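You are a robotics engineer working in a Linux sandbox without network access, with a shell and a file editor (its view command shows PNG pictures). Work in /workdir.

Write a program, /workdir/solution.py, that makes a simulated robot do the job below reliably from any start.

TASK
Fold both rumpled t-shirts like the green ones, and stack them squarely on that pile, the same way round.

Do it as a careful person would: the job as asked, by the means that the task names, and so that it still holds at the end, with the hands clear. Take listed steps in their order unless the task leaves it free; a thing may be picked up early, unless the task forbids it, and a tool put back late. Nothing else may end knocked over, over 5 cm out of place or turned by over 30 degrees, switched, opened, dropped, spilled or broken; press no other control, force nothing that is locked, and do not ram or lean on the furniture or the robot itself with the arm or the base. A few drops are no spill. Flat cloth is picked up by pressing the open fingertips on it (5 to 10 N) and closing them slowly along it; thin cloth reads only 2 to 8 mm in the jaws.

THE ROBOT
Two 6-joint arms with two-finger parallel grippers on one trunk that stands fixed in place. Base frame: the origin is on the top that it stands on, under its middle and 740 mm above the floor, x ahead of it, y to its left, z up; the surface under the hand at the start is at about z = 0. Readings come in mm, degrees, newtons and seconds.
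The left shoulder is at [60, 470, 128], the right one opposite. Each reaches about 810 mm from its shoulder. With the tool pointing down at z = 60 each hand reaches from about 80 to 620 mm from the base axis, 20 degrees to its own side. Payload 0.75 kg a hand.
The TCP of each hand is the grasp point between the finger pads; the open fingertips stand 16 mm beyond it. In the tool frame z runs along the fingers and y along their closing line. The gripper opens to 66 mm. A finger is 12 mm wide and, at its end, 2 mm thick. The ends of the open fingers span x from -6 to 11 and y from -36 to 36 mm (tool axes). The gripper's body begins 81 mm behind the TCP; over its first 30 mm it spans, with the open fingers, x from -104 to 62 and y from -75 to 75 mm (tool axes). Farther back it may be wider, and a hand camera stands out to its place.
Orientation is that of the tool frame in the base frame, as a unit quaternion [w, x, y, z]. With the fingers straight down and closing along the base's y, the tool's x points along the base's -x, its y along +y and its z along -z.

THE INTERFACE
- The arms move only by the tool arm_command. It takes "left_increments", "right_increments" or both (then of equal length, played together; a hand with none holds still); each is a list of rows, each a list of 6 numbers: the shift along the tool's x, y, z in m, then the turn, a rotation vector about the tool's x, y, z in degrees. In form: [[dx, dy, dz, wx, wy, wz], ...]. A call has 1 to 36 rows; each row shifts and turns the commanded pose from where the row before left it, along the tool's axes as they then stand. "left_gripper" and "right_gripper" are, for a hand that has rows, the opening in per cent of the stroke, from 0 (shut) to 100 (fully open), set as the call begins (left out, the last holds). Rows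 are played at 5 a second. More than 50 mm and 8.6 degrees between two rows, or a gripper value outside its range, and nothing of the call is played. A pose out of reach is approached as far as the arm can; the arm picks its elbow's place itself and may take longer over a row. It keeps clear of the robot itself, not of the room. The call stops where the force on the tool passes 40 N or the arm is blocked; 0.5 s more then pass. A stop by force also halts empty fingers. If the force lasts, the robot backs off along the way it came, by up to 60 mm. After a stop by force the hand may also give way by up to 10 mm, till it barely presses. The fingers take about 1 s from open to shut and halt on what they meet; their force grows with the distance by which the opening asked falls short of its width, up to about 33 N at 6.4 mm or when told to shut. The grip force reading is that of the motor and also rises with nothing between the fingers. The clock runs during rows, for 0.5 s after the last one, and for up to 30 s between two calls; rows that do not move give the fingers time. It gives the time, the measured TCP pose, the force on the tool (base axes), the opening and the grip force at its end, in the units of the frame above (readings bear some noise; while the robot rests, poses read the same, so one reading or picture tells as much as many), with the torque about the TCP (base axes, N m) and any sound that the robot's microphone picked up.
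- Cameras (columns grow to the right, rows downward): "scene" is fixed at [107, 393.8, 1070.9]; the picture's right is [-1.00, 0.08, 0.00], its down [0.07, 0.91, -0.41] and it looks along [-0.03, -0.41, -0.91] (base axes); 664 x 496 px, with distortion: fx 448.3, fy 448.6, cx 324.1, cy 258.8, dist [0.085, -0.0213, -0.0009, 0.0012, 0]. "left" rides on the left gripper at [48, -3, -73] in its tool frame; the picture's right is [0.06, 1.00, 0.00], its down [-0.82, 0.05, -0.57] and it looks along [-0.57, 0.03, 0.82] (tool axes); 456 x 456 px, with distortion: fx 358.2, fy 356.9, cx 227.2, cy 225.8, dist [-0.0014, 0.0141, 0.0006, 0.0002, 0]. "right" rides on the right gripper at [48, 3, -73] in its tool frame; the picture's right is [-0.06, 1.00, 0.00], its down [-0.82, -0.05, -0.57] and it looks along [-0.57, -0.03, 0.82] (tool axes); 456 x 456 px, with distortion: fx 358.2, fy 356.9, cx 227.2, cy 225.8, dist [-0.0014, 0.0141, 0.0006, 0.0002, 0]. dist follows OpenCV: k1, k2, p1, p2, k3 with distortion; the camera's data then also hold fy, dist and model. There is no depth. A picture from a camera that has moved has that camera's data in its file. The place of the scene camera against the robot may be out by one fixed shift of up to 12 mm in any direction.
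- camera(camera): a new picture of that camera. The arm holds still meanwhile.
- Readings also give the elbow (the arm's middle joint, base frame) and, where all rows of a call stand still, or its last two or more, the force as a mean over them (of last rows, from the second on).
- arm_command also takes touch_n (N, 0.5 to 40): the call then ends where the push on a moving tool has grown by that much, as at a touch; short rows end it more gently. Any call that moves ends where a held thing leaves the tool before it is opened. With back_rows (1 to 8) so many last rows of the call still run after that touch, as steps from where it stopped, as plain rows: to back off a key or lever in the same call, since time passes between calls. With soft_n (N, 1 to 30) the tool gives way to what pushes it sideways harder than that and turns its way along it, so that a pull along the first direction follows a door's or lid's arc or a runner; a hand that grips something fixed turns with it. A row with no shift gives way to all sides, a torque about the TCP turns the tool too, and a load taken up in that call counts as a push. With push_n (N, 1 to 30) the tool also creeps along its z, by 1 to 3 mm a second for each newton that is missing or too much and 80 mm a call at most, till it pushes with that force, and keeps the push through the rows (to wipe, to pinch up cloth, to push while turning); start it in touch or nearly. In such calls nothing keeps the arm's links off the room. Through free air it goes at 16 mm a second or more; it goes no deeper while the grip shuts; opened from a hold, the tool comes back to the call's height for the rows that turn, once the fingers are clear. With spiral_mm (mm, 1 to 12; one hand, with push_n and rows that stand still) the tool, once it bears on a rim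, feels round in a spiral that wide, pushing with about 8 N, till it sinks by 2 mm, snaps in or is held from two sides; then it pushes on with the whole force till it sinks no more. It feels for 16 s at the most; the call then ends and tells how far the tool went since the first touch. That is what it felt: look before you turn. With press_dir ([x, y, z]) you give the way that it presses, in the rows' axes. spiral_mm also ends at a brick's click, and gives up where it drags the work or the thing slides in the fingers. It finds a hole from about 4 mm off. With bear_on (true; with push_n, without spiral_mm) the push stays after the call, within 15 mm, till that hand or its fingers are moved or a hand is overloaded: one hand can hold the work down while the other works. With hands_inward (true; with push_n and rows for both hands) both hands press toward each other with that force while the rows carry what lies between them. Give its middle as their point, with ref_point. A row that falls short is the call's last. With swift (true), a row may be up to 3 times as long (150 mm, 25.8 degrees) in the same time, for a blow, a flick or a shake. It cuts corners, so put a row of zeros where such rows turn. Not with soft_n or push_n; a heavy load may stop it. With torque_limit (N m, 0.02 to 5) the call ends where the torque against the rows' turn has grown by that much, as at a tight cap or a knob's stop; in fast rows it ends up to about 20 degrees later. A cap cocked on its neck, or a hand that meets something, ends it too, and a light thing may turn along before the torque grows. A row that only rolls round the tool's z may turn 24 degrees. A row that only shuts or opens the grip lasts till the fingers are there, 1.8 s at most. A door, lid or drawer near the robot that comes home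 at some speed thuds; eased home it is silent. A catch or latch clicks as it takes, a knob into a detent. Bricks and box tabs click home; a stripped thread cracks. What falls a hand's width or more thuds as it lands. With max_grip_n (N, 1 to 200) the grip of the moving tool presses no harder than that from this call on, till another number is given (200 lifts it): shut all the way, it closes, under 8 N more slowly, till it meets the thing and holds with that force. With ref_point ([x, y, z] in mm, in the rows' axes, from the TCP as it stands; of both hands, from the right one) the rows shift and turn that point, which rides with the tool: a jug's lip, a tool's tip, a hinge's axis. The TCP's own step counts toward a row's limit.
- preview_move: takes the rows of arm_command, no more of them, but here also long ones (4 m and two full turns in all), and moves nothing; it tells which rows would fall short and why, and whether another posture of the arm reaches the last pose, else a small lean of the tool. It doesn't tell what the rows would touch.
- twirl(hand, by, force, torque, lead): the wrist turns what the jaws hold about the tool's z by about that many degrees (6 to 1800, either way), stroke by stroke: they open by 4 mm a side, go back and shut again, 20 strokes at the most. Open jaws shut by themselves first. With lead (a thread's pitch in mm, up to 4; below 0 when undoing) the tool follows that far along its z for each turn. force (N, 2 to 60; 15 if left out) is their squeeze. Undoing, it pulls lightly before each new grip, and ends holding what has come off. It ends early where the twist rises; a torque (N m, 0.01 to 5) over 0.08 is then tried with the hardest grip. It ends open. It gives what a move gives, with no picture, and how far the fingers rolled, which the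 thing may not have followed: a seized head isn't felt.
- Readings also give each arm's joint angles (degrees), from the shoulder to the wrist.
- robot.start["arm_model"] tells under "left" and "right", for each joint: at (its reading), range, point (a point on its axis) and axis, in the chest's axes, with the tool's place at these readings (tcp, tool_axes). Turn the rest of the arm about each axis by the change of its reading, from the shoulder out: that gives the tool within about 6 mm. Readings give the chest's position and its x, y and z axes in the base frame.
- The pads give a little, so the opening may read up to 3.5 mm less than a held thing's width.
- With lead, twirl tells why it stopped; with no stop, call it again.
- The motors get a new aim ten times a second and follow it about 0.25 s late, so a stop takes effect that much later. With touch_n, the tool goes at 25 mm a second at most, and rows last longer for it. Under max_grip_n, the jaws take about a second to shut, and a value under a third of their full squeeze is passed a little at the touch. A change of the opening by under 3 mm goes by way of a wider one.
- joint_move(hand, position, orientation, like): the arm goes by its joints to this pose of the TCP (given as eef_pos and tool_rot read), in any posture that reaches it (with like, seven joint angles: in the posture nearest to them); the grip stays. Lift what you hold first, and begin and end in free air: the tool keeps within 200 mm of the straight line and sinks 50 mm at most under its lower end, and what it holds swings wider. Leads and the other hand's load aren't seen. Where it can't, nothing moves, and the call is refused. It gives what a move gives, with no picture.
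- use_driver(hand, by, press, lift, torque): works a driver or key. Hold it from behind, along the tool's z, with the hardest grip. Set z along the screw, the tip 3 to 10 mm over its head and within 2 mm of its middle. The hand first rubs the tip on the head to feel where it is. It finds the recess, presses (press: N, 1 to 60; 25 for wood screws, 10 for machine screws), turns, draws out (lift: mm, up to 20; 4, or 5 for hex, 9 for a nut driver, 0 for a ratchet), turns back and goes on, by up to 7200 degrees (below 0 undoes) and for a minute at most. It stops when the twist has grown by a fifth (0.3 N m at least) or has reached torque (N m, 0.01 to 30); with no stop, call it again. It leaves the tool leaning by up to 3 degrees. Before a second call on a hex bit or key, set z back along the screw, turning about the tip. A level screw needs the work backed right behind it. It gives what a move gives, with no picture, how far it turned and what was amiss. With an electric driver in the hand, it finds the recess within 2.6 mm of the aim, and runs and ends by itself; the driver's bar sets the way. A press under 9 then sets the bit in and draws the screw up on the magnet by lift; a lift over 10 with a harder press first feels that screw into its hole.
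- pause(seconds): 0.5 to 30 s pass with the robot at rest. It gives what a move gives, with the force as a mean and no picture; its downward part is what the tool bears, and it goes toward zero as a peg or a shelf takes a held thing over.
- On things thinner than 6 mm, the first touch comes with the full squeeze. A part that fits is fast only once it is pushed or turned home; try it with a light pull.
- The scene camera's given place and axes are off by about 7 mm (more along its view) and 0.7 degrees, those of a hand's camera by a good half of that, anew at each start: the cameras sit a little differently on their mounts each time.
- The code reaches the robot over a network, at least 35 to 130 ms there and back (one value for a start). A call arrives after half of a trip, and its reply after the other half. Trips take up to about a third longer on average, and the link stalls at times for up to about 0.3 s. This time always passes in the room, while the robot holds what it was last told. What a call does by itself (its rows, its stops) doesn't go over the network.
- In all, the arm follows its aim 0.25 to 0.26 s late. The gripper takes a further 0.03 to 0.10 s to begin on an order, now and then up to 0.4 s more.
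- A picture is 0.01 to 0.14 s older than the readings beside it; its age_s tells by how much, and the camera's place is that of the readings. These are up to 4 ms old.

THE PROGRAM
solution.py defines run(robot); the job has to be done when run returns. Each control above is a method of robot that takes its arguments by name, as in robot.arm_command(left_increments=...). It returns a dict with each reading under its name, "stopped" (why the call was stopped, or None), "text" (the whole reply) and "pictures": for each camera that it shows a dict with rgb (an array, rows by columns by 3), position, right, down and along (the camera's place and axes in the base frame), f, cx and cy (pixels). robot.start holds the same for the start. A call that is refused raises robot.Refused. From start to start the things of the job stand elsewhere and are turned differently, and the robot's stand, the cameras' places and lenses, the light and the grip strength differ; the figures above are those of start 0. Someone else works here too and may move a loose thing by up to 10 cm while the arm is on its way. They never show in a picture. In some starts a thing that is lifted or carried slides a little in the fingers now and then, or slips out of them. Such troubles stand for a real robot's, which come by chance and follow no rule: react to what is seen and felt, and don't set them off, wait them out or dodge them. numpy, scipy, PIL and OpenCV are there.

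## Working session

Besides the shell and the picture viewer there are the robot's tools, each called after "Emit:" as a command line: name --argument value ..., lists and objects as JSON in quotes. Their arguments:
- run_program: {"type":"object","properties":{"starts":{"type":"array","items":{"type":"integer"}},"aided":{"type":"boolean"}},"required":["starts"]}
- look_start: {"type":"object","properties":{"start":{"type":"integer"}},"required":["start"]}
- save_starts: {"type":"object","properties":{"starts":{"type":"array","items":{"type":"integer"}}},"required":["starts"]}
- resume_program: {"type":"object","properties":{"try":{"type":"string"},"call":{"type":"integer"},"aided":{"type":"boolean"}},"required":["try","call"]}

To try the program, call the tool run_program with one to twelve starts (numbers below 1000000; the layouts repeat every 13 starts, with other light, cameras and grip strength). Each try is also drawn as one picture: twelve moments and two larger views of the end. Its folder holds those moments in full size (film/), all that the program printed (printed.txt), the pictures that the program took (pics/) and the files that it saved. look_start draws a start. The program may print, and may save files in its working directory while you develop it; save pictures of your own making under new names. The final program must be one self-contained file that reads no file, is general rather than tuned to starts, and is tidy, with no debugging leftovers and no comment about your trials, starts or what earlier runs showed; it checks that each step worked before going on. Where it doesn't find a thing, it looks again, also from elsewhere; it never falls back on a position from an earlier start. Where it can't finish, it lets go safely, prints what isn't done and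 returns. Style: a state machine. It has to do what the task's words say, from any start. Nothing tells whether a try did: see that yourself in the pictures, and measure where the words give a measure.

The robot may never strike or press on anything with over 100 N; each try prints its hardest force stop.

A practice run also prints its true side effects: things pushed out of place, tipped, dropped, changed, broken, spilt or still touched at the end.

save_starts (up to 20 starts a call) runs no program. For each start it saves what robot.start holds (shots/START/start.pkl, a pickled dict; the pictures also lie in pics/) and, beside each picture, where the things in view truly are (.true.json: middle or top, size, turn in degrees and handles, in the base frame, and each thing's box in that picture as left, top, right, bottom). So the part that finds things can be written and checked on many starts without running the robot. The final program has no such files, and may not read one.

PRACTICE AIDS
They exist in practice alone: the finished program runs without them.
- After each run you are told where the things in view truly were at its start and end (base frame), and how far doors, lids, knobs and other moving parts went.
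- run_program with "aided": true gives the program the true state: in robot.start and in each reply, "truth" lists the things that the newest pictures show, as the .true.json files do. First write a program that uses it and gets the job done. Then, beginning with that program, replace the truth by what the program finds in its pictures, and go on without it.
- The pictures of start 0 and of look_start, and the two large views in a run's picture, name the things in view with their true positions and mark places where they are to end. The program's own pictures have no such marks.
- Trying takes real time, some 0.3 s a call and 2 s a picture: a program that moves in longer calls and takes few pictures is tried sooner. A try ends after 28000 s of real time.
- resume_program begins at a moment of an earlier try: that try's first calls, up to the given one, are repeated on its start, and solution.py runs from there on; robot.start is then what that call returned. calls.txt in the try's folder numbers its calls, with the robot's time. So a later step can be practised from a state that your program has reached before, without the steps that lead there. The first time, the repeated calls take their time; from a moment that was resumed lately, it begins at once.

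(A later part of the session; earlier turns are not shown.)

```bash
cd /workdir && cat src/f_job.py
```

```text
# ---------------------------------------------------------------- the job
# The shirts are laid out and folded on the free table between the trunk, the pile and the table's front edge.

MIDDLE = -58.0
NEAR_LIMIT, FAR_LIMIT, BEYOND_EDGE = 116.0, 460.0, 545.0
WORK_AREA = np.array([[60, 190], [500, 190], [500, -330], [60, -330]], float)
HANGING_PLACE, STRIP_PLACE = np.array([290.0, -70.0]), np.array([228.0, -115.0])
BOARD_X, BOARD_HEADING, STRIP_HEADING = 222.0, 85.0, 15.0
MOST_LAYS, MOST_SETBACKS, MOST_REFOLDS = 24, 16, 2


class Shirt:
    def __init__(self, colour, cloth):
        self.colour = colour
        self.last_seen = MAP_XY[cloth][::97]
        self.frame = self.lower_edges = None
        self.sides_folded = self.lays = self.opened = self.spreads = self.refolds = self.pulls = 0


class Job:
    """The state machine: each state does one step and returns the next state."""

    def __init__(self, robot):
        self.robot = robot
        self.hands = Hands(robot)
        self.arms, self.eyes = self.hands.arms, self.hands.eyes
        self.waiting, self.stacked, self.faults = [], [], []
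        self.shirt = self.sight = self.pile = self.pile_seen = None
        self.setbacks = []

    # -------- looking

    def look(self, shirt, z=4.0):
        self.sight = self.hands.look(shirt.colour, shirt.last_seen, z)
        shirt.last_seen = MAP_XY[self.sight.cloth][::97]
        return self.sight

    def view_pile(self, colour, z):
        """A view from above of the pile, whose top has this colour."""
        hand = self.pile.hand if self.pile else self.arms.nearest_hand(self.pile_seen)
        for _ in range(3):
            view = self.hands.view_from(hand, self.arms.tipped(hand, self.pile_seen - [45.0, 0.0], 300.0, 0.0, (-15.0, 0.0)))
            cloth = view.sight(colour, z).main_part().cloth
            if area(cloth) < 2000:
                raise Setback("the top of the pile is not what it should be")
            centre = MAP_XY[cloth].mean(axis=0)
            if not 18 < norm(centre - self.pile_seen) < 140:
                break
            self.pile_seen = centre
        return view

    def survey(self):
        self.waiting = []
        for view in itertools.chain(self.hands.scene_views(evenly(WORK_AREA, 60.0)), self.hands.hand_views()):
            for colour in find_colours(view):
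                if all(abs(wrap(heading(colour) - heading(s.colour))) > 25 for s in self.waiting):
                    self.waiting.append(Shirt(colour, view.sight(colour, 20.0).main_part().cloth))
            green = view.sight(GREEN, 30.0).main_part().cloth
            if area(green) > 2000:
                self.pile_seen = MAP_XY[green].mean(axis=0)
            if len(self.waiting) >= 2 and self.pile_seen is not None:
                self.waiting = sorted(self.waiting[:2], key=lambda s: s.last_seen[:, 0].mean())
                return self.measure_pile
        raise Missed("the two shirts and the pile are not all to be seen")

    def measure_pile(self):
        """Sees the pile from above, feels its height, and places it exactly by a close look at its print."""
        arms, hand = self.arms, self.arms.nearest_hand(self.pile_seen)
        scene, above = self.eyes.view("scene"), self.view_pile(GREEN, 35.0)
        self.hands.travel({hand: [pose(self.pile_seen, 80.0, 0.0)]})
        for _ in range(8):
            top = arms.tips(hand)[2]
            self.hands.press({hand: arms.aim[hand]}, PINCH_PUSH, wait=5)
            if top - arms.tips(hand)[2] < 4:
                break
        top = arms.tips(hand)[2]
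        chest = near = above.print_centre(GREEN, top)
        for _ in range(2):
            if near is not None:
                arms.move({hand: [arms.at_height(hand, top + 50), pose(near - [25.0, 0.0], top + 50, 0.0)]})
                near = self.eyes.view(hand).print_centre(GREEN, top)
        if near is None:
            raise Missed("the print on the pile is not to be seen")
        on_map = scene.print_centre(GREEN, top)
        if on_map is not None and norm(near - on_map) < 45:
            self.eyes.learn(hand, near, near - on_map, 4.0)
        cloth = above.sight(GREEN, top - 12).main_part().cloth
        block = min((Block(cloth, angle) for angle in (0, 90, 180, 270)), key=lambda b: b.frame.local(chest)[0])
        self.pile = arms.obstacle = Pile(hand, block, near - chest, top)
        log('pile', self.pile.frame().origin, block.frame.angle, block.size, 'top', top, 'off', near - chest, 'near', near, 'map', on_map, block.frame.local(chest))
        return self.next_shirt

    def pile_on_map(self):
        return np.array([self.eyes.for_map(self.pile.hand, corner) for corner in self.pile.corners()])

    def next_shirt(self):
        if not self.waiting or len(self.stacked) >= LIMIT:
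            return self.finish
        self.shirt = self.waiting.pop(0)
        return self.make_room

    def make_room(self):
        """Draws a shirt that waits its turn out of the work area."""
        for shirt in self.waiting:
            sight = self.look(shirt, 15.0)
            intruding = MAP_XY[sight.cloth & filled([WORK_AREA])]
            if len(intruding) * CELL ** 2 > 600 and shirt.pulls < 3:
                centre = MAP_XY[sight.cloth].mean(axis=0)
                hand = self.arms.nearest_hand(centre)
                self.hands.pinch({hand: Grip(centre, 0.0, 55.0)}, sight, shirt.colour, care=0.0, thickness=25.0, hover=80.0)
                goal = np.array([360.0, np.clip(centre[1] + SIDE[hand] * (np.ptp(intruding[:, 1]) + 40), -510, 510)])
                way = [pose(goal, z, self.arms.aim[hand][3]) for z in (55.0, 35.0)]
                self.hands.carry({hand: [self.arms.at_height(hand, 55.0), *way]})
                self.hands.let_go({hand: np.zeros(2)}, gap=55.0)
                shirt.last_seen = shirt.last_seen + goal - centre
                shirt.pulls += 1
                return self.make_room
        return self.assess

    # -------- spreading a shirt out

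    def assess(self):
        """Sees how open the shirt lies, and picks the step that brings it nearer to lying flat and face down."""
        shirt, sight = self.shirt, self.look(self.shirt)
        if shirt.lays >= MOST_LAYS:
            self.faults.append("a shirt would not lie flat")
            return self.finish
        if area(sight.cloth) < 0.42 * area(filled([PATTERN])) or area(sight.cloth & filled([self.pile_on_map()])) > 3000:
            return self.unfurl
        shirt.frame, overlap = fit_open(sight)
        local = shirt.frame.local(MAP_XY[sight.cloth])
        collar = min(reach(local, 0, side * NECK[1]) - reach(local, 0, side * SHOULDER[1]) for side in (1, -1))
        widths = [reach(local, 1, along) - reach(local, 1, along, -1) for along in (30, 120, 200)]
        lengths = [reach(local, 0, side * NECK[1]) - reach(local, 0, side * SHOULDER[1], -1) for side in (1, -1)]
        sleeves = [np.max(side * local[:, 1]) - HEM[1] for side in (1, -1)]
        log('open?', overlap, shirt.frame.origin, shirt.frame.angle, 'print', area(sight.printed), 'collar', collar, 'widths', np.array(widths), 'lengths', np.array(lengths), 'sleeves', np.array(sleeves))
        if overlap < 0.8 or collar < 15:
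            return self.open_out
        if sight.face_up or abs(wrap(shirt.frame.angle - BOARD_HEADING)) > 15 or not shirt.spreads:
            return self.spread
        if min(widths) < 2 * HEM[1] - 28 or min(lengths) < NECK[0] - 36 or min(sleeves) < 22 - 8 * shirt.spreads:
            return self.open_out
        shirt.sides_folded = shirt.spreads = 0
        return self.fold_side

    def fresh(self, xy):
        """Whether a grip at this place has failed less than twice since the shirt was last laid down."""
        return sum(norm(xy - tried) < 35 for tried in self.hands.tried) < 2

    def take_by_tip(self):
        arms, hands = self.arms, self.hands
        options = []
        for tip, inward, share in corners_of(self.sight) + [(deepest(self.sight.cloth), towards(0), 1.0)]:
            hand = arms.nearest_hand(tip)
            grip = {hand: Grip(tip + 12 * inward, heading(inward) + 90, 44.0)}
            cramped = sum(max(0, by) for by in (240 - arms.radius(hand, tip), abs(tip[1]) - 530, 170 - norm(tip), 4 * (tip[0] - FAR_LIMIT)))
            options.append((share + hands.postures(grip, 0.2)[1] / 10000 + cramped / 200 - self.fresh(tip), hand, grip))
        _, hand, grip = min(options, key=lambda o: o[0])
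        hands.pinch(grip, self.sight, self.shirt.colour, care=0.2, thickness=6.0, hover=55.0)
        return hand

    def take_off_pile(self):
        hand, level = self.pile.hand, self.pile.top
        sight = self.look(self.shirt, level + 20)
        grip = {hand: Grip(deepest(sight.cloth & filled([self.pile_on_map()])), 0.0)}
        self.hands.pinch(grip, sight, self.shirt.colour, care=0.0, level=level, thickness=20.0, hover=80.0, push=4.0)
        self.hands.carry({hand: self.arms.at_height(hand, level + 380)})
        return hand

    def unfurl(self):
        """Hangs the shirt from a tip, takes what hung lowest with the other hand, and lays it out between both."""
        arms, hands, colour = self.arms, self.hands, self.shirt.colour
        self.shirt.opened = self.shirt.spreads = 0
        on_pile = area(self.sight.cloth & filled([self.pile_on_map()])) > 0.4 * area(self.sight.cloth)
        hand = self.take_off_pile() if on_pile else self.take_by_tip()
        for turn in range(3):
            other = OTHER[hand]
            self.trail(hand)
            sight = self.eyes.view("scene").sight(colour, 4.0).main_part()
            holder = self.eyes.for_map(hand, arms.tips(hand))
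            tips = [c for c in corners_of(sight) if SIDE[hand] * (holder[1] - c[0][1]) > 100]
            if not tips:
                raise Setback("the shirt's far tip is not to be seen")
            tip, inward, _ = max(tips, key=lambda c: norm(c[0] - holder))
            hands.pinch({other: Grip(tip + 14 * inward, heading(inward) + 90, 44.0)}, sight, colour, care=0.2)
            span = norm(arms.tips("left") - arms.tips("right"))
            log('span', span)
            if span > 385 - 60 * turn or turn == 2:
                break
            hands.let_go({hand: np.zeros(2)}, gap=55.0)
            hand = other
        turn = 90 - heading(arms.tips("left") - arms.tips("right"))
        self.lay({h: arms.aim[h][3] + turn for h in HANDS}, span - 10, 300.0, 175.0, MIDDLE + 25, {h: np.zeros(2) for h in HANDS})
        return self.assess

    def trail(self, hand):
        """Lifts the shirt clear of the table and draws it out along it, so that its lowest tip lies farthest off."""
        arms, other = self.arms, OTHER[hand]
        high, low = {"left": ((300, -160), (145, 220)), "right": ((200, 100), (335, -285))}[hand]
        twist = arms.aim[hand][3] - arms.bearing(hand, arms.aim[hand])
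        away = self.hands.rest(other, evenly(WORK_AREA, 60.0))
        way = [arms.at_height(hand, max(260.0, arms.aim[hand][2])), pose(high, 500.0, arms.bearing(hand, high) + twist, 70.0)]
        self.hands.carry({hand: way, other: [away, away]}, [hand], swing=True, speed=330, swift=True, wait=1)
        self.hands.carry({hand: pose(low, 120.0, arms.bearing(hand, low) + twist)}, wait=2)

    def laid_down(self, where):
        self.shirt.last_seen = evenly(where, 50.0)
        self.shirt.lays += 1
        self.hands.tried.clear()

    def lay(self, yaws, span, height, end, middle, wipes):
        """Stretches the shirt between the hands and draws it back over the table's edge, till they are at x = end."""
        arms, hands = self.arms, self.hands

        def abreast(x, y, z, width, lean=20.0):
            poses = {}
            for h in HANDS:
                xy = self.eyes.for_arm(h, self.eyes.on_map((x, y)) + (0, SIDE[h] * width / 2))
                poses[h] = pose(xy, z, np.clip(yaws[h], arms.bearing(h, xy) - 160, arms.bearing(h, xy) + 160), lean)
            return poses

        def through(*stations):
            return {h: [station[h] for station in stations] for h in HANDS}

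        centre = (arms.aim["left"][:2] + arms.aim["right"][:2]) / 2
        hands.carry(through({h: arms.at_height(h, max(110.0, arms.aim[h][2])) for h in HANDS},
                            abreast(max(centre[0], 300.0), MIDDLE - 20, height, span - 25)))
        hands.carry({h: arms.shifted(h, (0, SIDE[h] * 35)) for h in HANDS}, touch_n=7, speed=25)
        width = norm(self.eyes.for_map("left", arms.tips("left")) - self.eyes.for_map("right", arms.tips("right"))) - 4
        log('stretched', span, width)
        middle = min(middle, self.pile.corners()[:, 1].min() - 45 - width / 2)
        hands.carry(through(abreast(BEYOND_EDGE, MIDDLE, height - 50, width), abreast(BEYOND_EDGE - 10, MIDDLE, 110.0, width),
                            abreast(end + 60, middle, 35.0, width, 12.0), abreast(end, middle, 12.0, width, 12.0)))
        hands.let_go(wipes)
        self.laid_down(WORK_AREA)

    def best_hold(self, points, face_up):
        """For two points of the edge, each with the direction into the cloth: the grips and the points by hand, or None.

        Which hand takes which point decides whether the shirt is turned over; face_up tells how it should come to lie.
        """
        choices = []
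        for pair in (points, points[::-1]):
            grips = {h: Grip(xy + 16 * inward, heading(inward) + 90) for h, (xy, inward) in zip(HANDS, pair)}
            line = pair[0][0] - pair[1][0]
            cost = self.hands.postures(grips, 0.7)[1] + 0.5 * wrap(heading(line) - 90) ** 2
            turns_over = (self.shirt.last_seen.mean(axis=0) - pair[0][0]) @ across(line) > 0
            if cost < 8500:
                choices.append((cost + 3000 * ((self.sight.face_up != turns_over) != face_up), grips, pair))
        return min(choices, key=lambda c: c[0])[1:] if choices else None

    def hold_and_lay(self, grips, pair, inward_heading, span, height, end):
        self.hands.pinch(grips, self.sight, self.shirt.colour, care=0.7)
        line = self.arms.tips("left")[:2] - self.arms.tips("right")[:2]
        yaws = {}
        for h, (_, inward) in zip(HANDS, pair):
            relative = wrap(heading(inward) - heading(-SIDE[h] * line))
            wanted = -SIDE[h] * 90 + np.sign(relative) * (90 - inward_heading)
            yaws[h] = self.arms.aim[h][3] + wrap(wanted - heading(inward))
        self.lay(yaws, span, height, end, MIDDLE, {h: -22 * towards(-SIDE[h] * inward_heading) for h in HANDS})

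    def open_out(self):
        """Lays a doubled shirt out again, by its hem if both corners show, or else by what brings them to light."""
        lie = find_lies(self.sight)[0]
        corners = [c for c in corners_of(self.sight) if self.fresh(c[0])]
        self.shirt.opened += 1

        def showing(point):
            near = [c for c in corners if norm(c[0] - lie.place(point)) < 50]
            return min(near, key=lambda c: norm(c[0] - lie.place(point)) + 150 * c[2])[:2] if near else None

        hems, cuffs = [showing(p) for p in both_sides(HEM)], [showing(p) for p in both_sides(CUFF_TOP)]
< truncated lines 275-324 >
...e((drop - 70, 0)), 130, line),
                             (self.eyes.on_map(HANGING_PLACE), drop + 60, (line + new_line) / 2),
                             (board.place((60, -25)), drop + 50, new_line)))
        hands.trace(stations(yaws, 2 * hold - 4, (board.place((-30, -5)), drop + 25, new_line)), wait=2)
        hands.trace(drape(yaws, new_line), speed=200)
        hands.let_go({h: 32 * board.ahead for h in HANDS})
        self.laid_down(board.place(PATTERN))
        self.shirt.spreads += 1
        return self.assess

    # -------- folding

    def fold_side(self):
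        """Takes a cuff and the corner of the hem below it, and turns that side over onto the back."""
        arms, hands, shirt = self.arms, self.hands, self.shirt
        side = (-1, 1)[shirt.sides_folded]
        shirt.frame = frame = side_frame(self.look(shirt), shirt.frame, side)
        log('frame', frame.origin, frame.angle)
        local = frame.local(MAP_XY[self.sight.cloth])
        crease = self.pile.block.size[1] / 2 - 1
        if shirt.sides_folded:
            first_crease = [-reach(local, 1, along, -1) for along in (40, 120, 200, 290)]
            log('other side', np.array(first_crease))
            if max(abs(c - crease) for c in first_crease) > 35:
                raise Setback("the first side did not stay folded")
            crease += np.clip(crease - np.mean(first_crease), -6, 8)
        inward = -side * frame.aside
        grips = {h: edge_grip(frame.place((along, reach(local, 1, along, side))), inward, 30.0, gap=36.0, slant=3.0, follow=1.2)
                 for h, along in zip(HANDS, (CUFF_TOP[0] - 18, 22.0))}
        hands.pinch(grips, self.sight, shirt.colour, care=2.0)
        ways = {}
        for h, grip in grips.items():
            at_cuff = h == "left"
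            flap = side * frame.local(grip.held)[1] - crease - (0 if at_cuff else 4)
            height = hands.floor[h] + 15 + 5 * shirt.sides_folded * at_cuff
            end = arms.tipped(h, grip.held + 2 * flap * inward + hands.offset[h], height, arms.aim[h][3], arms.tilt(h) - 25 * inward)
            ways[h] = arc(arms.measured(h), end, 0.62 * flap + 18)
        hands.trace(ways, speed=160)
        hands.let_go({h: 30 * inward for h in HANDS})
        shirt.sides_folded += 1
        return self.fold_side if shirt.sides_folded < 2 else self.swing_strip

    def find_strip(self):
        """The frame of the shirt if it lies as a straight strip, or else None."""
        strip = Block(self.look(self.shirt, 8.0).cloth, self.shirt.frame.angle)
        log('strip', strip.frame.origin, strip.frame.angle, strip.size, strip.sticks_out, strip.full, np.array([[reach(strip.frame.local(MAP_XY[self.sight.cloth]), 1, u, s) for u in (-160, -80, 0, 80, 140)] for s in (1, -1)]))
        sized = np.abs(strip.size - (NAPE[0], self.pile.block.size[1])).max() < 30
        return strip.frame if sized and strip.sticks_out < 30 and strip.full > 0.9 else None

    def swing_strip(self):
        """Slides the strip round under the open fingertips, to where both hands get at its shoulders."""
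        arms, hands = self.arms, self.hands
        frame = self.find_strip()
        if frame is None:
            return self.assess
        spots = {h: (SIDE[h] * 135.0, 0.0) for h in HANDS}
        hands.touch_down({h: Grip(frame.place(spots[h]), frame.angle + 90, STROKE) for h in HANDS}, self.sight, self.shirt.colour,
                         thickness=12.0, hover=45.0, push=3.0)
        place, turn = self.eyes.on_map(STRIP_PLACE), wrap(STRIP_HEADING - frame.angle)
        ways = {h: [] for h in HANDS}
        for share, h in itertools.product((0.1, 0.4, 0.7, 1), HANDS):
            goal = Frame(frame.origin + share * (place - frame.origin), frame.angle + share * turn)
            ways[h].append(arms.shifted(h, goal.place(1.04 * np.array(spots[h])) - frame.place(spots[h])) + [0, 0, 0, share * turn, 0, 0])
        hands.press(ways, 3.0, speed=80)
        arms.move({h: arms.shifted(h, z=70) for h in HANDS})
        self.shirt.frame = Frame(place, STRIP_HEADING)
        return self.fold_in_half

    def fold_in_half(self):
        """Takes the strip by its shoulders, draws it away from the trunk, and turns its upper half over onto the lower."""
        arms, hands = self.arms, self.hands
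        frame = self.find_strip()
        if frame is None:
            return self.assess

        def hem_of(points):
            return np.median([reach(points, 0, aside, -1) for aside in (-50, 0, 50)])

        local = frame.local(MAP_XY[self.sight.cloth])
        hem, neck = hem_of(local), local[:, 0].max()
        sides = np.array([reach(local, 1, hem + 45, SIDE[h]) for h in HANDS])
        grips = {}
        for h in HANDS:
            aside = reach(local, 1, neck - 70, SIDE[h]) - SIDE[h] * 20
            grips[h] = edge_grip(frame.place((reach(local, 0, aside), aside)), -frame.ahead, 33.0, gap=42.0, slant=3.0, follow=1.0)
        hands.pinch(grips, self.sight, self.shirt.colour, care=3.0, thickness=8.0, push=5.0, twists=(-130, 130))
        start = {h: arms.measured(h) for h in HANDS}
        hands.carry({h: [arms.shifted(h, along * frame.ahead - 2 * SIDE[h] * frame.aside, up) for along, up in ((25, 35), (125, 115))]
                     for h in HANDS}, speed=150)
        towed = self.eyes.view("scene").sight(self.shirt.colour, 8.0).cloth & morph(self.sight.cloth, cv2.MORPH_DILATE, 40)
        local = frame.local(MAP_XY[towed])
        drawn = hem_of(local) - hem
        log('drawn', drawn)
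        drift = np.array([reach(local, 1, hem + drawn + 45, SIDE[h]) for h in HANDS]) - sides
        sides += drift.mean() if np.ptp(drift) < 10 else 0.0
        drawn = np.clip(drawn, 125, 185)
        self.shirt.lower_edges = {h: frame.place((hem + drawn + 45, aside)) for h, aside in zip(HANDS, sides)}
        overlap = np.clip(2 * self.pile.block.size[0] + 30 - (neck - hem), 14, 20)
        ways = {}
        for h, grip in grips.items():
            along, aside = frame.local(grip.held)
            end = frame.place((drawn + hem - overlap + neck - along, sides.mean() + aside - SIDE[h])) + hands.offset[h]
            end = arms.tipped(h, end, hands.floor[h] + 20, arms.aim[h][3], arms.tilt(h) + 12 * frame.ahead)
            ways[h] = arc(start[h] + np.r_[drawn * frame.ahead, 0, 0, 0, 0], end, 130.0)[1:]
        log('half', hem, neck, overlap, 'drawn', drawn, sides, {h: frame.local(g.held).round().tolist() for h, g in grips.items()})
        hands.trace(ways, speed=170)
        hands.let_go({h: -40 * frame.ahead for h in HANDS})
        self.shirt.frame = Frame(frame.origin, frame.angle + 180)
        return self.aim_at_pile

    # -------- stacking

    def flaw(self, packet, sight, leeway=0.0):
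        """What keeps this folded shirt from being like those on the pile, or None."""
        if np.abs(packet.size - self.pile.block.size - (2, 4)).max() > 21:
            return "is not the size of the green ones"
        if packet.sticks_out > 17 or packet.full < 0.945:
            return "is not folded square"
        if area(sight.printed) < 2500 or abs(packet.frame.local(MAP_XY[sight.printed].mean(axis=0))[1]) > 22 + leeway:
            return "does not show its front in the middle"
        return None

    def refold(self):
        """Whether the shirt may be folded once more."""
        self.shirt.refolds += 1
        return self.shirt.refolds <= MOST_REFOLDS

    def over_pile(self, hand, xy, height, yaw, tilt):
        """The pose at this place of the next shirt on the pile. At full stretch the far arm cannot tip its hand sideways."""
        pile = self.pile
        p = self.arms.tipped(hand, pile.block.frame.place(xy) + pile.offsets[hand], pile.top + height, yaw, tilt)
        return p if hand == pile.hand else pose(p, *p[2:5])

    def aim_at_pile(self):
        """Holds each hand over its corner of the pile, to see what its readings are out by where it will let the shirt go."""
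        pile = self.pile
        above = self.view_pile(pile.top_colour, pile.top).sight(pile.top_colour, pile.top - 12).main_part()
        log('pile again', Block(above.cloth, pile.block.frame.angle).frame.origin - pile.top_block.frame.origin, Block(above.cloth, pile.block.frame.angle).size)
        pile.follow(Block(above.cloth, pile.block.frame.angle))
        for hand in (pile.hand, OTHER[pile.hand]):
            corner = (pile.block.size / 2 + (-12, 6)) * (1, -SIDE[hand])
            for _ in range(2):
                p = self.over_pile(hand, corner, 40.0, wrap(pile.block.frame.angle + 180), (0.0, 0.0))
                near = self.hands.view_from(hand, p + [0, 0, 55, 0, 0, 0], p).sight(pile.top_colour, pile.rim)
                offset, agreement = match(near, above, self.arms.tips(hand)[:2], pile.offsets[hand], 35.0)
                log('aim', hand, pile.offsets[hand], offset, agreement, self.arms.measured(hand))
                if agreement > 0.88:
                    change, pile.offsets[hand] = norm(offset - pile.offsets[hand]), offset
                    if change < 25:
                        break
        return self.stack

    def stack(self):
        """Takes the folded shirt by both sides near its open end, and drapes it onto the pile from the far edge."""
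        arms, hands, pile = self.arms, self.hands, self.pile
        packet = Block(self.look(self.shirt, 12.0).cloth, self.shirt.frame.angle)
        flaw = self.flaw(packet, self.sight, leeway=10.0)
        log('packet', packet.frame.origin, packet.frame.angle, packet.size, packet.sticks_out, packet.full, flaw)
        if flaw and (self.refold() or packet.size.max() > 260):
            return self.unfurl
        frame, goal = packet.frame, pile.block.frame
        local = frame.local(MAP_XY[self.sight.cloth])
        along = packet.size[0] / 2 - 55
        grips, bites = {}, {}
        for h in HANDS:
            edge, inward = frame.place((along, reach(local, 1, along, -SIDE[h]))), SIDE[h] * frame.aside
            # The jaws have to get round the lower half too, whose edge may lie hidden under the upper one.
            bites[h] = np.clip(31 + (self.shirt.lower_edges[h] - edge) @ inward, 34, 46)
            grips[h] = edge_grip(edge, inward, bites[h], gap=bites[h] + 12, slant=620 / (bites[h] + 12), follow=0.7)
        log('bites', bites)
        hands.pinch(grips, self.sight, self.shirt.colour, rock=9.0, care=10.0, thickness=12.0, hover=45.0, push=5.0, twists=(-70, 115))
        turn, drop = wrap(goal.angle - frame.angle), along + packet.size[0] / 2
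        grasps = {h: (arms.aim[h][3] + turn, turned(arms.tilt(h), turn)) for h in HANDS}

        def stations(*rows):
            return {h: [self.over_pile(h, frame.local(grips[h].held) - (6 + back * drop, 2 * SIDE[h]), 21 + up * drop, *grasps[h])
                        for back, up in rows] for h in HANDS}

        hands.carry({h: [arms.shifted(h, -0.1 * drop * frame.ahead, 0.5 * drop),
                         arms.shifted(h, -0.6 * drop * frame.ahead, pile.top + drop + 65)] for h in HANDS}, speed=150)
        hands.trace(stations((0.35, 1.35)), speed=170)
        if P.get('peek'): peek(self, 'scene')
        hands.trace(stations((0.75, 1.15)), speed=120, wait=1)
        hands.trace(stations((0.62, 0.7), (0.3, 0.45), (0.05, 0.2), (0, 0.05), (0, 0)), speed=120)
        if P.get('peek'): peek(self, 'scene')
        for hand, rise in ((OTHER[pile.hand], 16.0), (pile.hand, 6.0)):
            hands.let_go({hand: -(bites[hand] + 2) * SIDE[hand] * goal.aside}, gap=26.0, rise=rise)
        self.laid_down(self.pile_on_map())
        return self.check_stack

    def check_stack(self):
        pile, colour = self.pile, self.shirt.colour
        self.hands.park(self.shirt.last_seen, [OTHER[pile.hand]])
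        height = pile.top + pile.SHIRT_HEIGHT
        sight = self.view_pile(colour, height).sight(colour, height - 12).main_part()
        block = Block(sight.cloth, pile.block.frame.angle)
        edges = np.percentile(pile.block.frame.local(outline(sight.cloth)), (4, 96), axis=0)
        flaw = self.flaw(block, sight)
        if np.abs(np.abs(edges) - pile.block.size / 2 - 1).max() > 21 or abs(wrap(block.frame.angle - pile.block.frame.angle)) > 9:
            flaw = "does not lie squarely on the pile"
        log('stacked', pile.block.frame.local(block.frame.origin), wrap(block.frame.angle - pile.block.frame.angle), block.size, block.sticks_out, block.full, np.abs(edges) - pile.block.size / 2, flaw)
        if flaw and self.refold():
            return self.assess
        if flaw:
            self.faults.append(f"a stacked shirt {flaw}")
        pile.add(colour, block)
        self.stacked.append(self.shirt)
        return self.next_shirt

    # -------- setbacks and the end

    def after_setback(self, state, why):
        log('SETBACK', repr(why))
        self.setbacks.append((state, why))
        return self.recover if len(self.setbacks) <= MOST_SETBACKS + 2 else None

    def recover(self):
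        """Puts down what the hands hold, and goes back to the step that can mend things."""
        state, why = next(s for s in reversed(self.setbacks) if s[0] != self.recover)
        if P.get('peeks'): peek(self, 'scene')
        self.hands.set_down(HANGING_PLACE)
        if len(self.setbacks) >= MOST_SETBACKS or state == self.finish:
            self.faults.append(str(why))
            return self.finish
        if state in (self.survey, self.measure_pile):
            return self.survey
        if state == self.make_room:
            return state
        checks_first = state in (self.swing_strip, self.fold_in_half, self.aim_at_pile, self.stack, self.check_stack)
        may_repeat = checks_first or (state == self.fold_side and isinstance(why, Missed))
        return state if may_repeat and [s for s, _ in self.setbacks[-4:]].count(state) < 4 else self.assess

    def finish(self):
        self.hands.park(evenly(self.pile_on_map() if self.pile else WORK_AREA, 30.0))
        if P.get('peeks'): peek(self, 'scene')
        return None

    def report(self):
        if len(self.stacked) < 2:
            print(f"Not done: only {len(self.stacked)} of the 2 shirts folded and stacked.")
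        for fault in self.faults:
            print(f"Not done: {fault}.")


def run(robot):
    robot = Spy(robot)
    if RESUME:
        job, state = RESUME(robot) if callable(RESUME) else restore(robot, RESUME)
    else:
        job = Job(robot)
        state = job.survey
    while state:
        log('STATE', state.__name__)
        dump(job, state)
        P['peek'] = P.get('peeks', {}).get(state.__name__, 0)
        try:
            state = state()
        except (Setback, robot.Refused) as why:
            state = job.after_setback(state, why)
        if (robot.last['clock'] > MAXCLOCK or state and state.__name__ in P.get('stop', ())) and state and state not in (job.finish, job.recover, job.check_stack):
            state = job.finish
    job.report()
```

```bash
cd /workdir && sed -n 268,330p src/f_job.py
```

```text
        self.shirt.opened += 1

        def showing(point):
            near = [c for c in corners if norm(c[0] - lie.place(point)) < 50]
            return min(near, key=lambda c: norm(c[0] - lie.place(point)) + 150 * c[2])[:2] if near else None

        hems, cuffs = [showing(p) for p in both_sides(HEM)], [showing(p) for p in both_sides(CUFF_TOP)]
        log('lie', lie.score, 'hems', [h and h[0].tolist() for h in hems], [h and h[0].tolist() for h in cuffs])
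        holds = [(hems, 45, 2 * HEM[1] - 45, 410.0, NEAR_LIMIT), (cuffs, 70, 2 * CUFF_TOP[1] - 70, 340.0, 150.0),
                 ([hems[0], cuffs[0]], 45, 270.0, 400.0, 130.0), ([hems[1], cuffs[1]], 45, 270.0, 400.0, 130.0)]
        for points, *how in holds if lie.score > 0.65 and self.shirt.opened <= 4 else ():
            if all(points) and norm(points[0][0] - points[1][0]) > 110:
                hold = self.best_hold(points, face_up=points is not hems)
                if hold:
                    self.hold_and_lay(*hold, *how)
                    return self.assess
        return self.unfurl

    def spread(self):
        """Takes the open shirt by its shoulders and drapes it, face down, along the table beside the pile."""
        arms, hands, frame = self.arms, self.hands, self.shirt.frame
        local = frame.local(MAP_XY[self.sight.cloth])
        face = -1 if self.sight.face_up else 1
        hold = np.clip(min(side * reach(local, 1, SHOULDER[0] - 24, side) for side in (1, -1)) - 14, 118, 130)
        drop = np.interp(hold, (NECK[1], SHOULDER[1], CUFF_TOP[1]), (NECK[0], SHOULDER[0], CUFF_TOP[0])) - 27
        collar = min(self.pile_on_map()[:, 1].min() - 20, WORK_AREA[:, 1].max() + 20)
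        board = Frame((self.eyes.on_map((BOARD_X, 0.0))[0], collar - NECK[0]), BOARD_HEADING)

        def stations(yaws, width, *rows):
            ways = {h: [] for h in HANDS}
            for (centre, z, angle), h in itertools.product(rows, HANDS):
                xy = self.eyes.for_arm(h, centre + SIDE[h] * width / 2 * towards(angle))
                # Low down, a hand that reaches over the pile stands upright to keep off it.
                lean = np.interp(z, (60, 250), (0, 32)) if h == self.pile.hand and xy[0] > centre[0] else 27 + 5 * SIDE[h]
                ways[h].append(pose(xy, hands.floor[h] + z, yaws[h] + angle, lean))
            return ways

        def drape(yaws, angle):
            path = ((40, drop - 70), (drop - 55, 130), (drop - 14, 55), (drop, 10))
            return stations(yaws, 2 * hold - 4, *[(board.place((along, 0)), z, angle) for along, z in path])

        choices = []
        for side in (1, -1):
            asides = {h: side * SIDE[h] * hold for h in HANDS}
            grips = {h: edge_grip(frame.place((reach(local, 0, v), v)), -frame.ahead, 27.0, slant=3.0) for h, v in asides.items()}
            line, new_line = 90 + wrap(frame.angle + side * 90 - 90), board.angle + side * face * 90
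            poses, cost = hands.postures(grips, 1.5)
            if poses and abs(line - 90) <= 110:
                yaws = {h: p[3] - line - wrap(p[3] - line, 180.0) for h, p in poses.items()}
                if arms.can_follow(drape(yaws, new_line)):
                    choices.append((cost, grips, yaws, line, new_line))
        if not choices:
            return self.open_out
        _, grips, yaws, line, new_line = min(choices, key=lambda c: c[0])
        log('spread hold', hold, line, new_line, board.origin)
        hands.pinch(grips, self.sight, self.shirt.colour, care=1.5)
        hands.carry(stations(yaws, 2 * hold - 22, (frame.place((drop - 70, 0)), 130, line),
                             (self.eyes.on_map(HANGING_PLACE), drop + 60, (line + new_line) / 2),
                             (board.place((60, -25)), drop + 50, new_line)))
        hands.trace(stations(yaws, 2 * hold - 4, (board.place((-30, -5)), drop + 25, new_line)), wait=2)
        hands.trace(drape(yaws, new_line), speed=200)
        hands.let_go({h: 32 * board.ahead for h in HANDS})
        self.laid_down(board.place(PATTERN))
```

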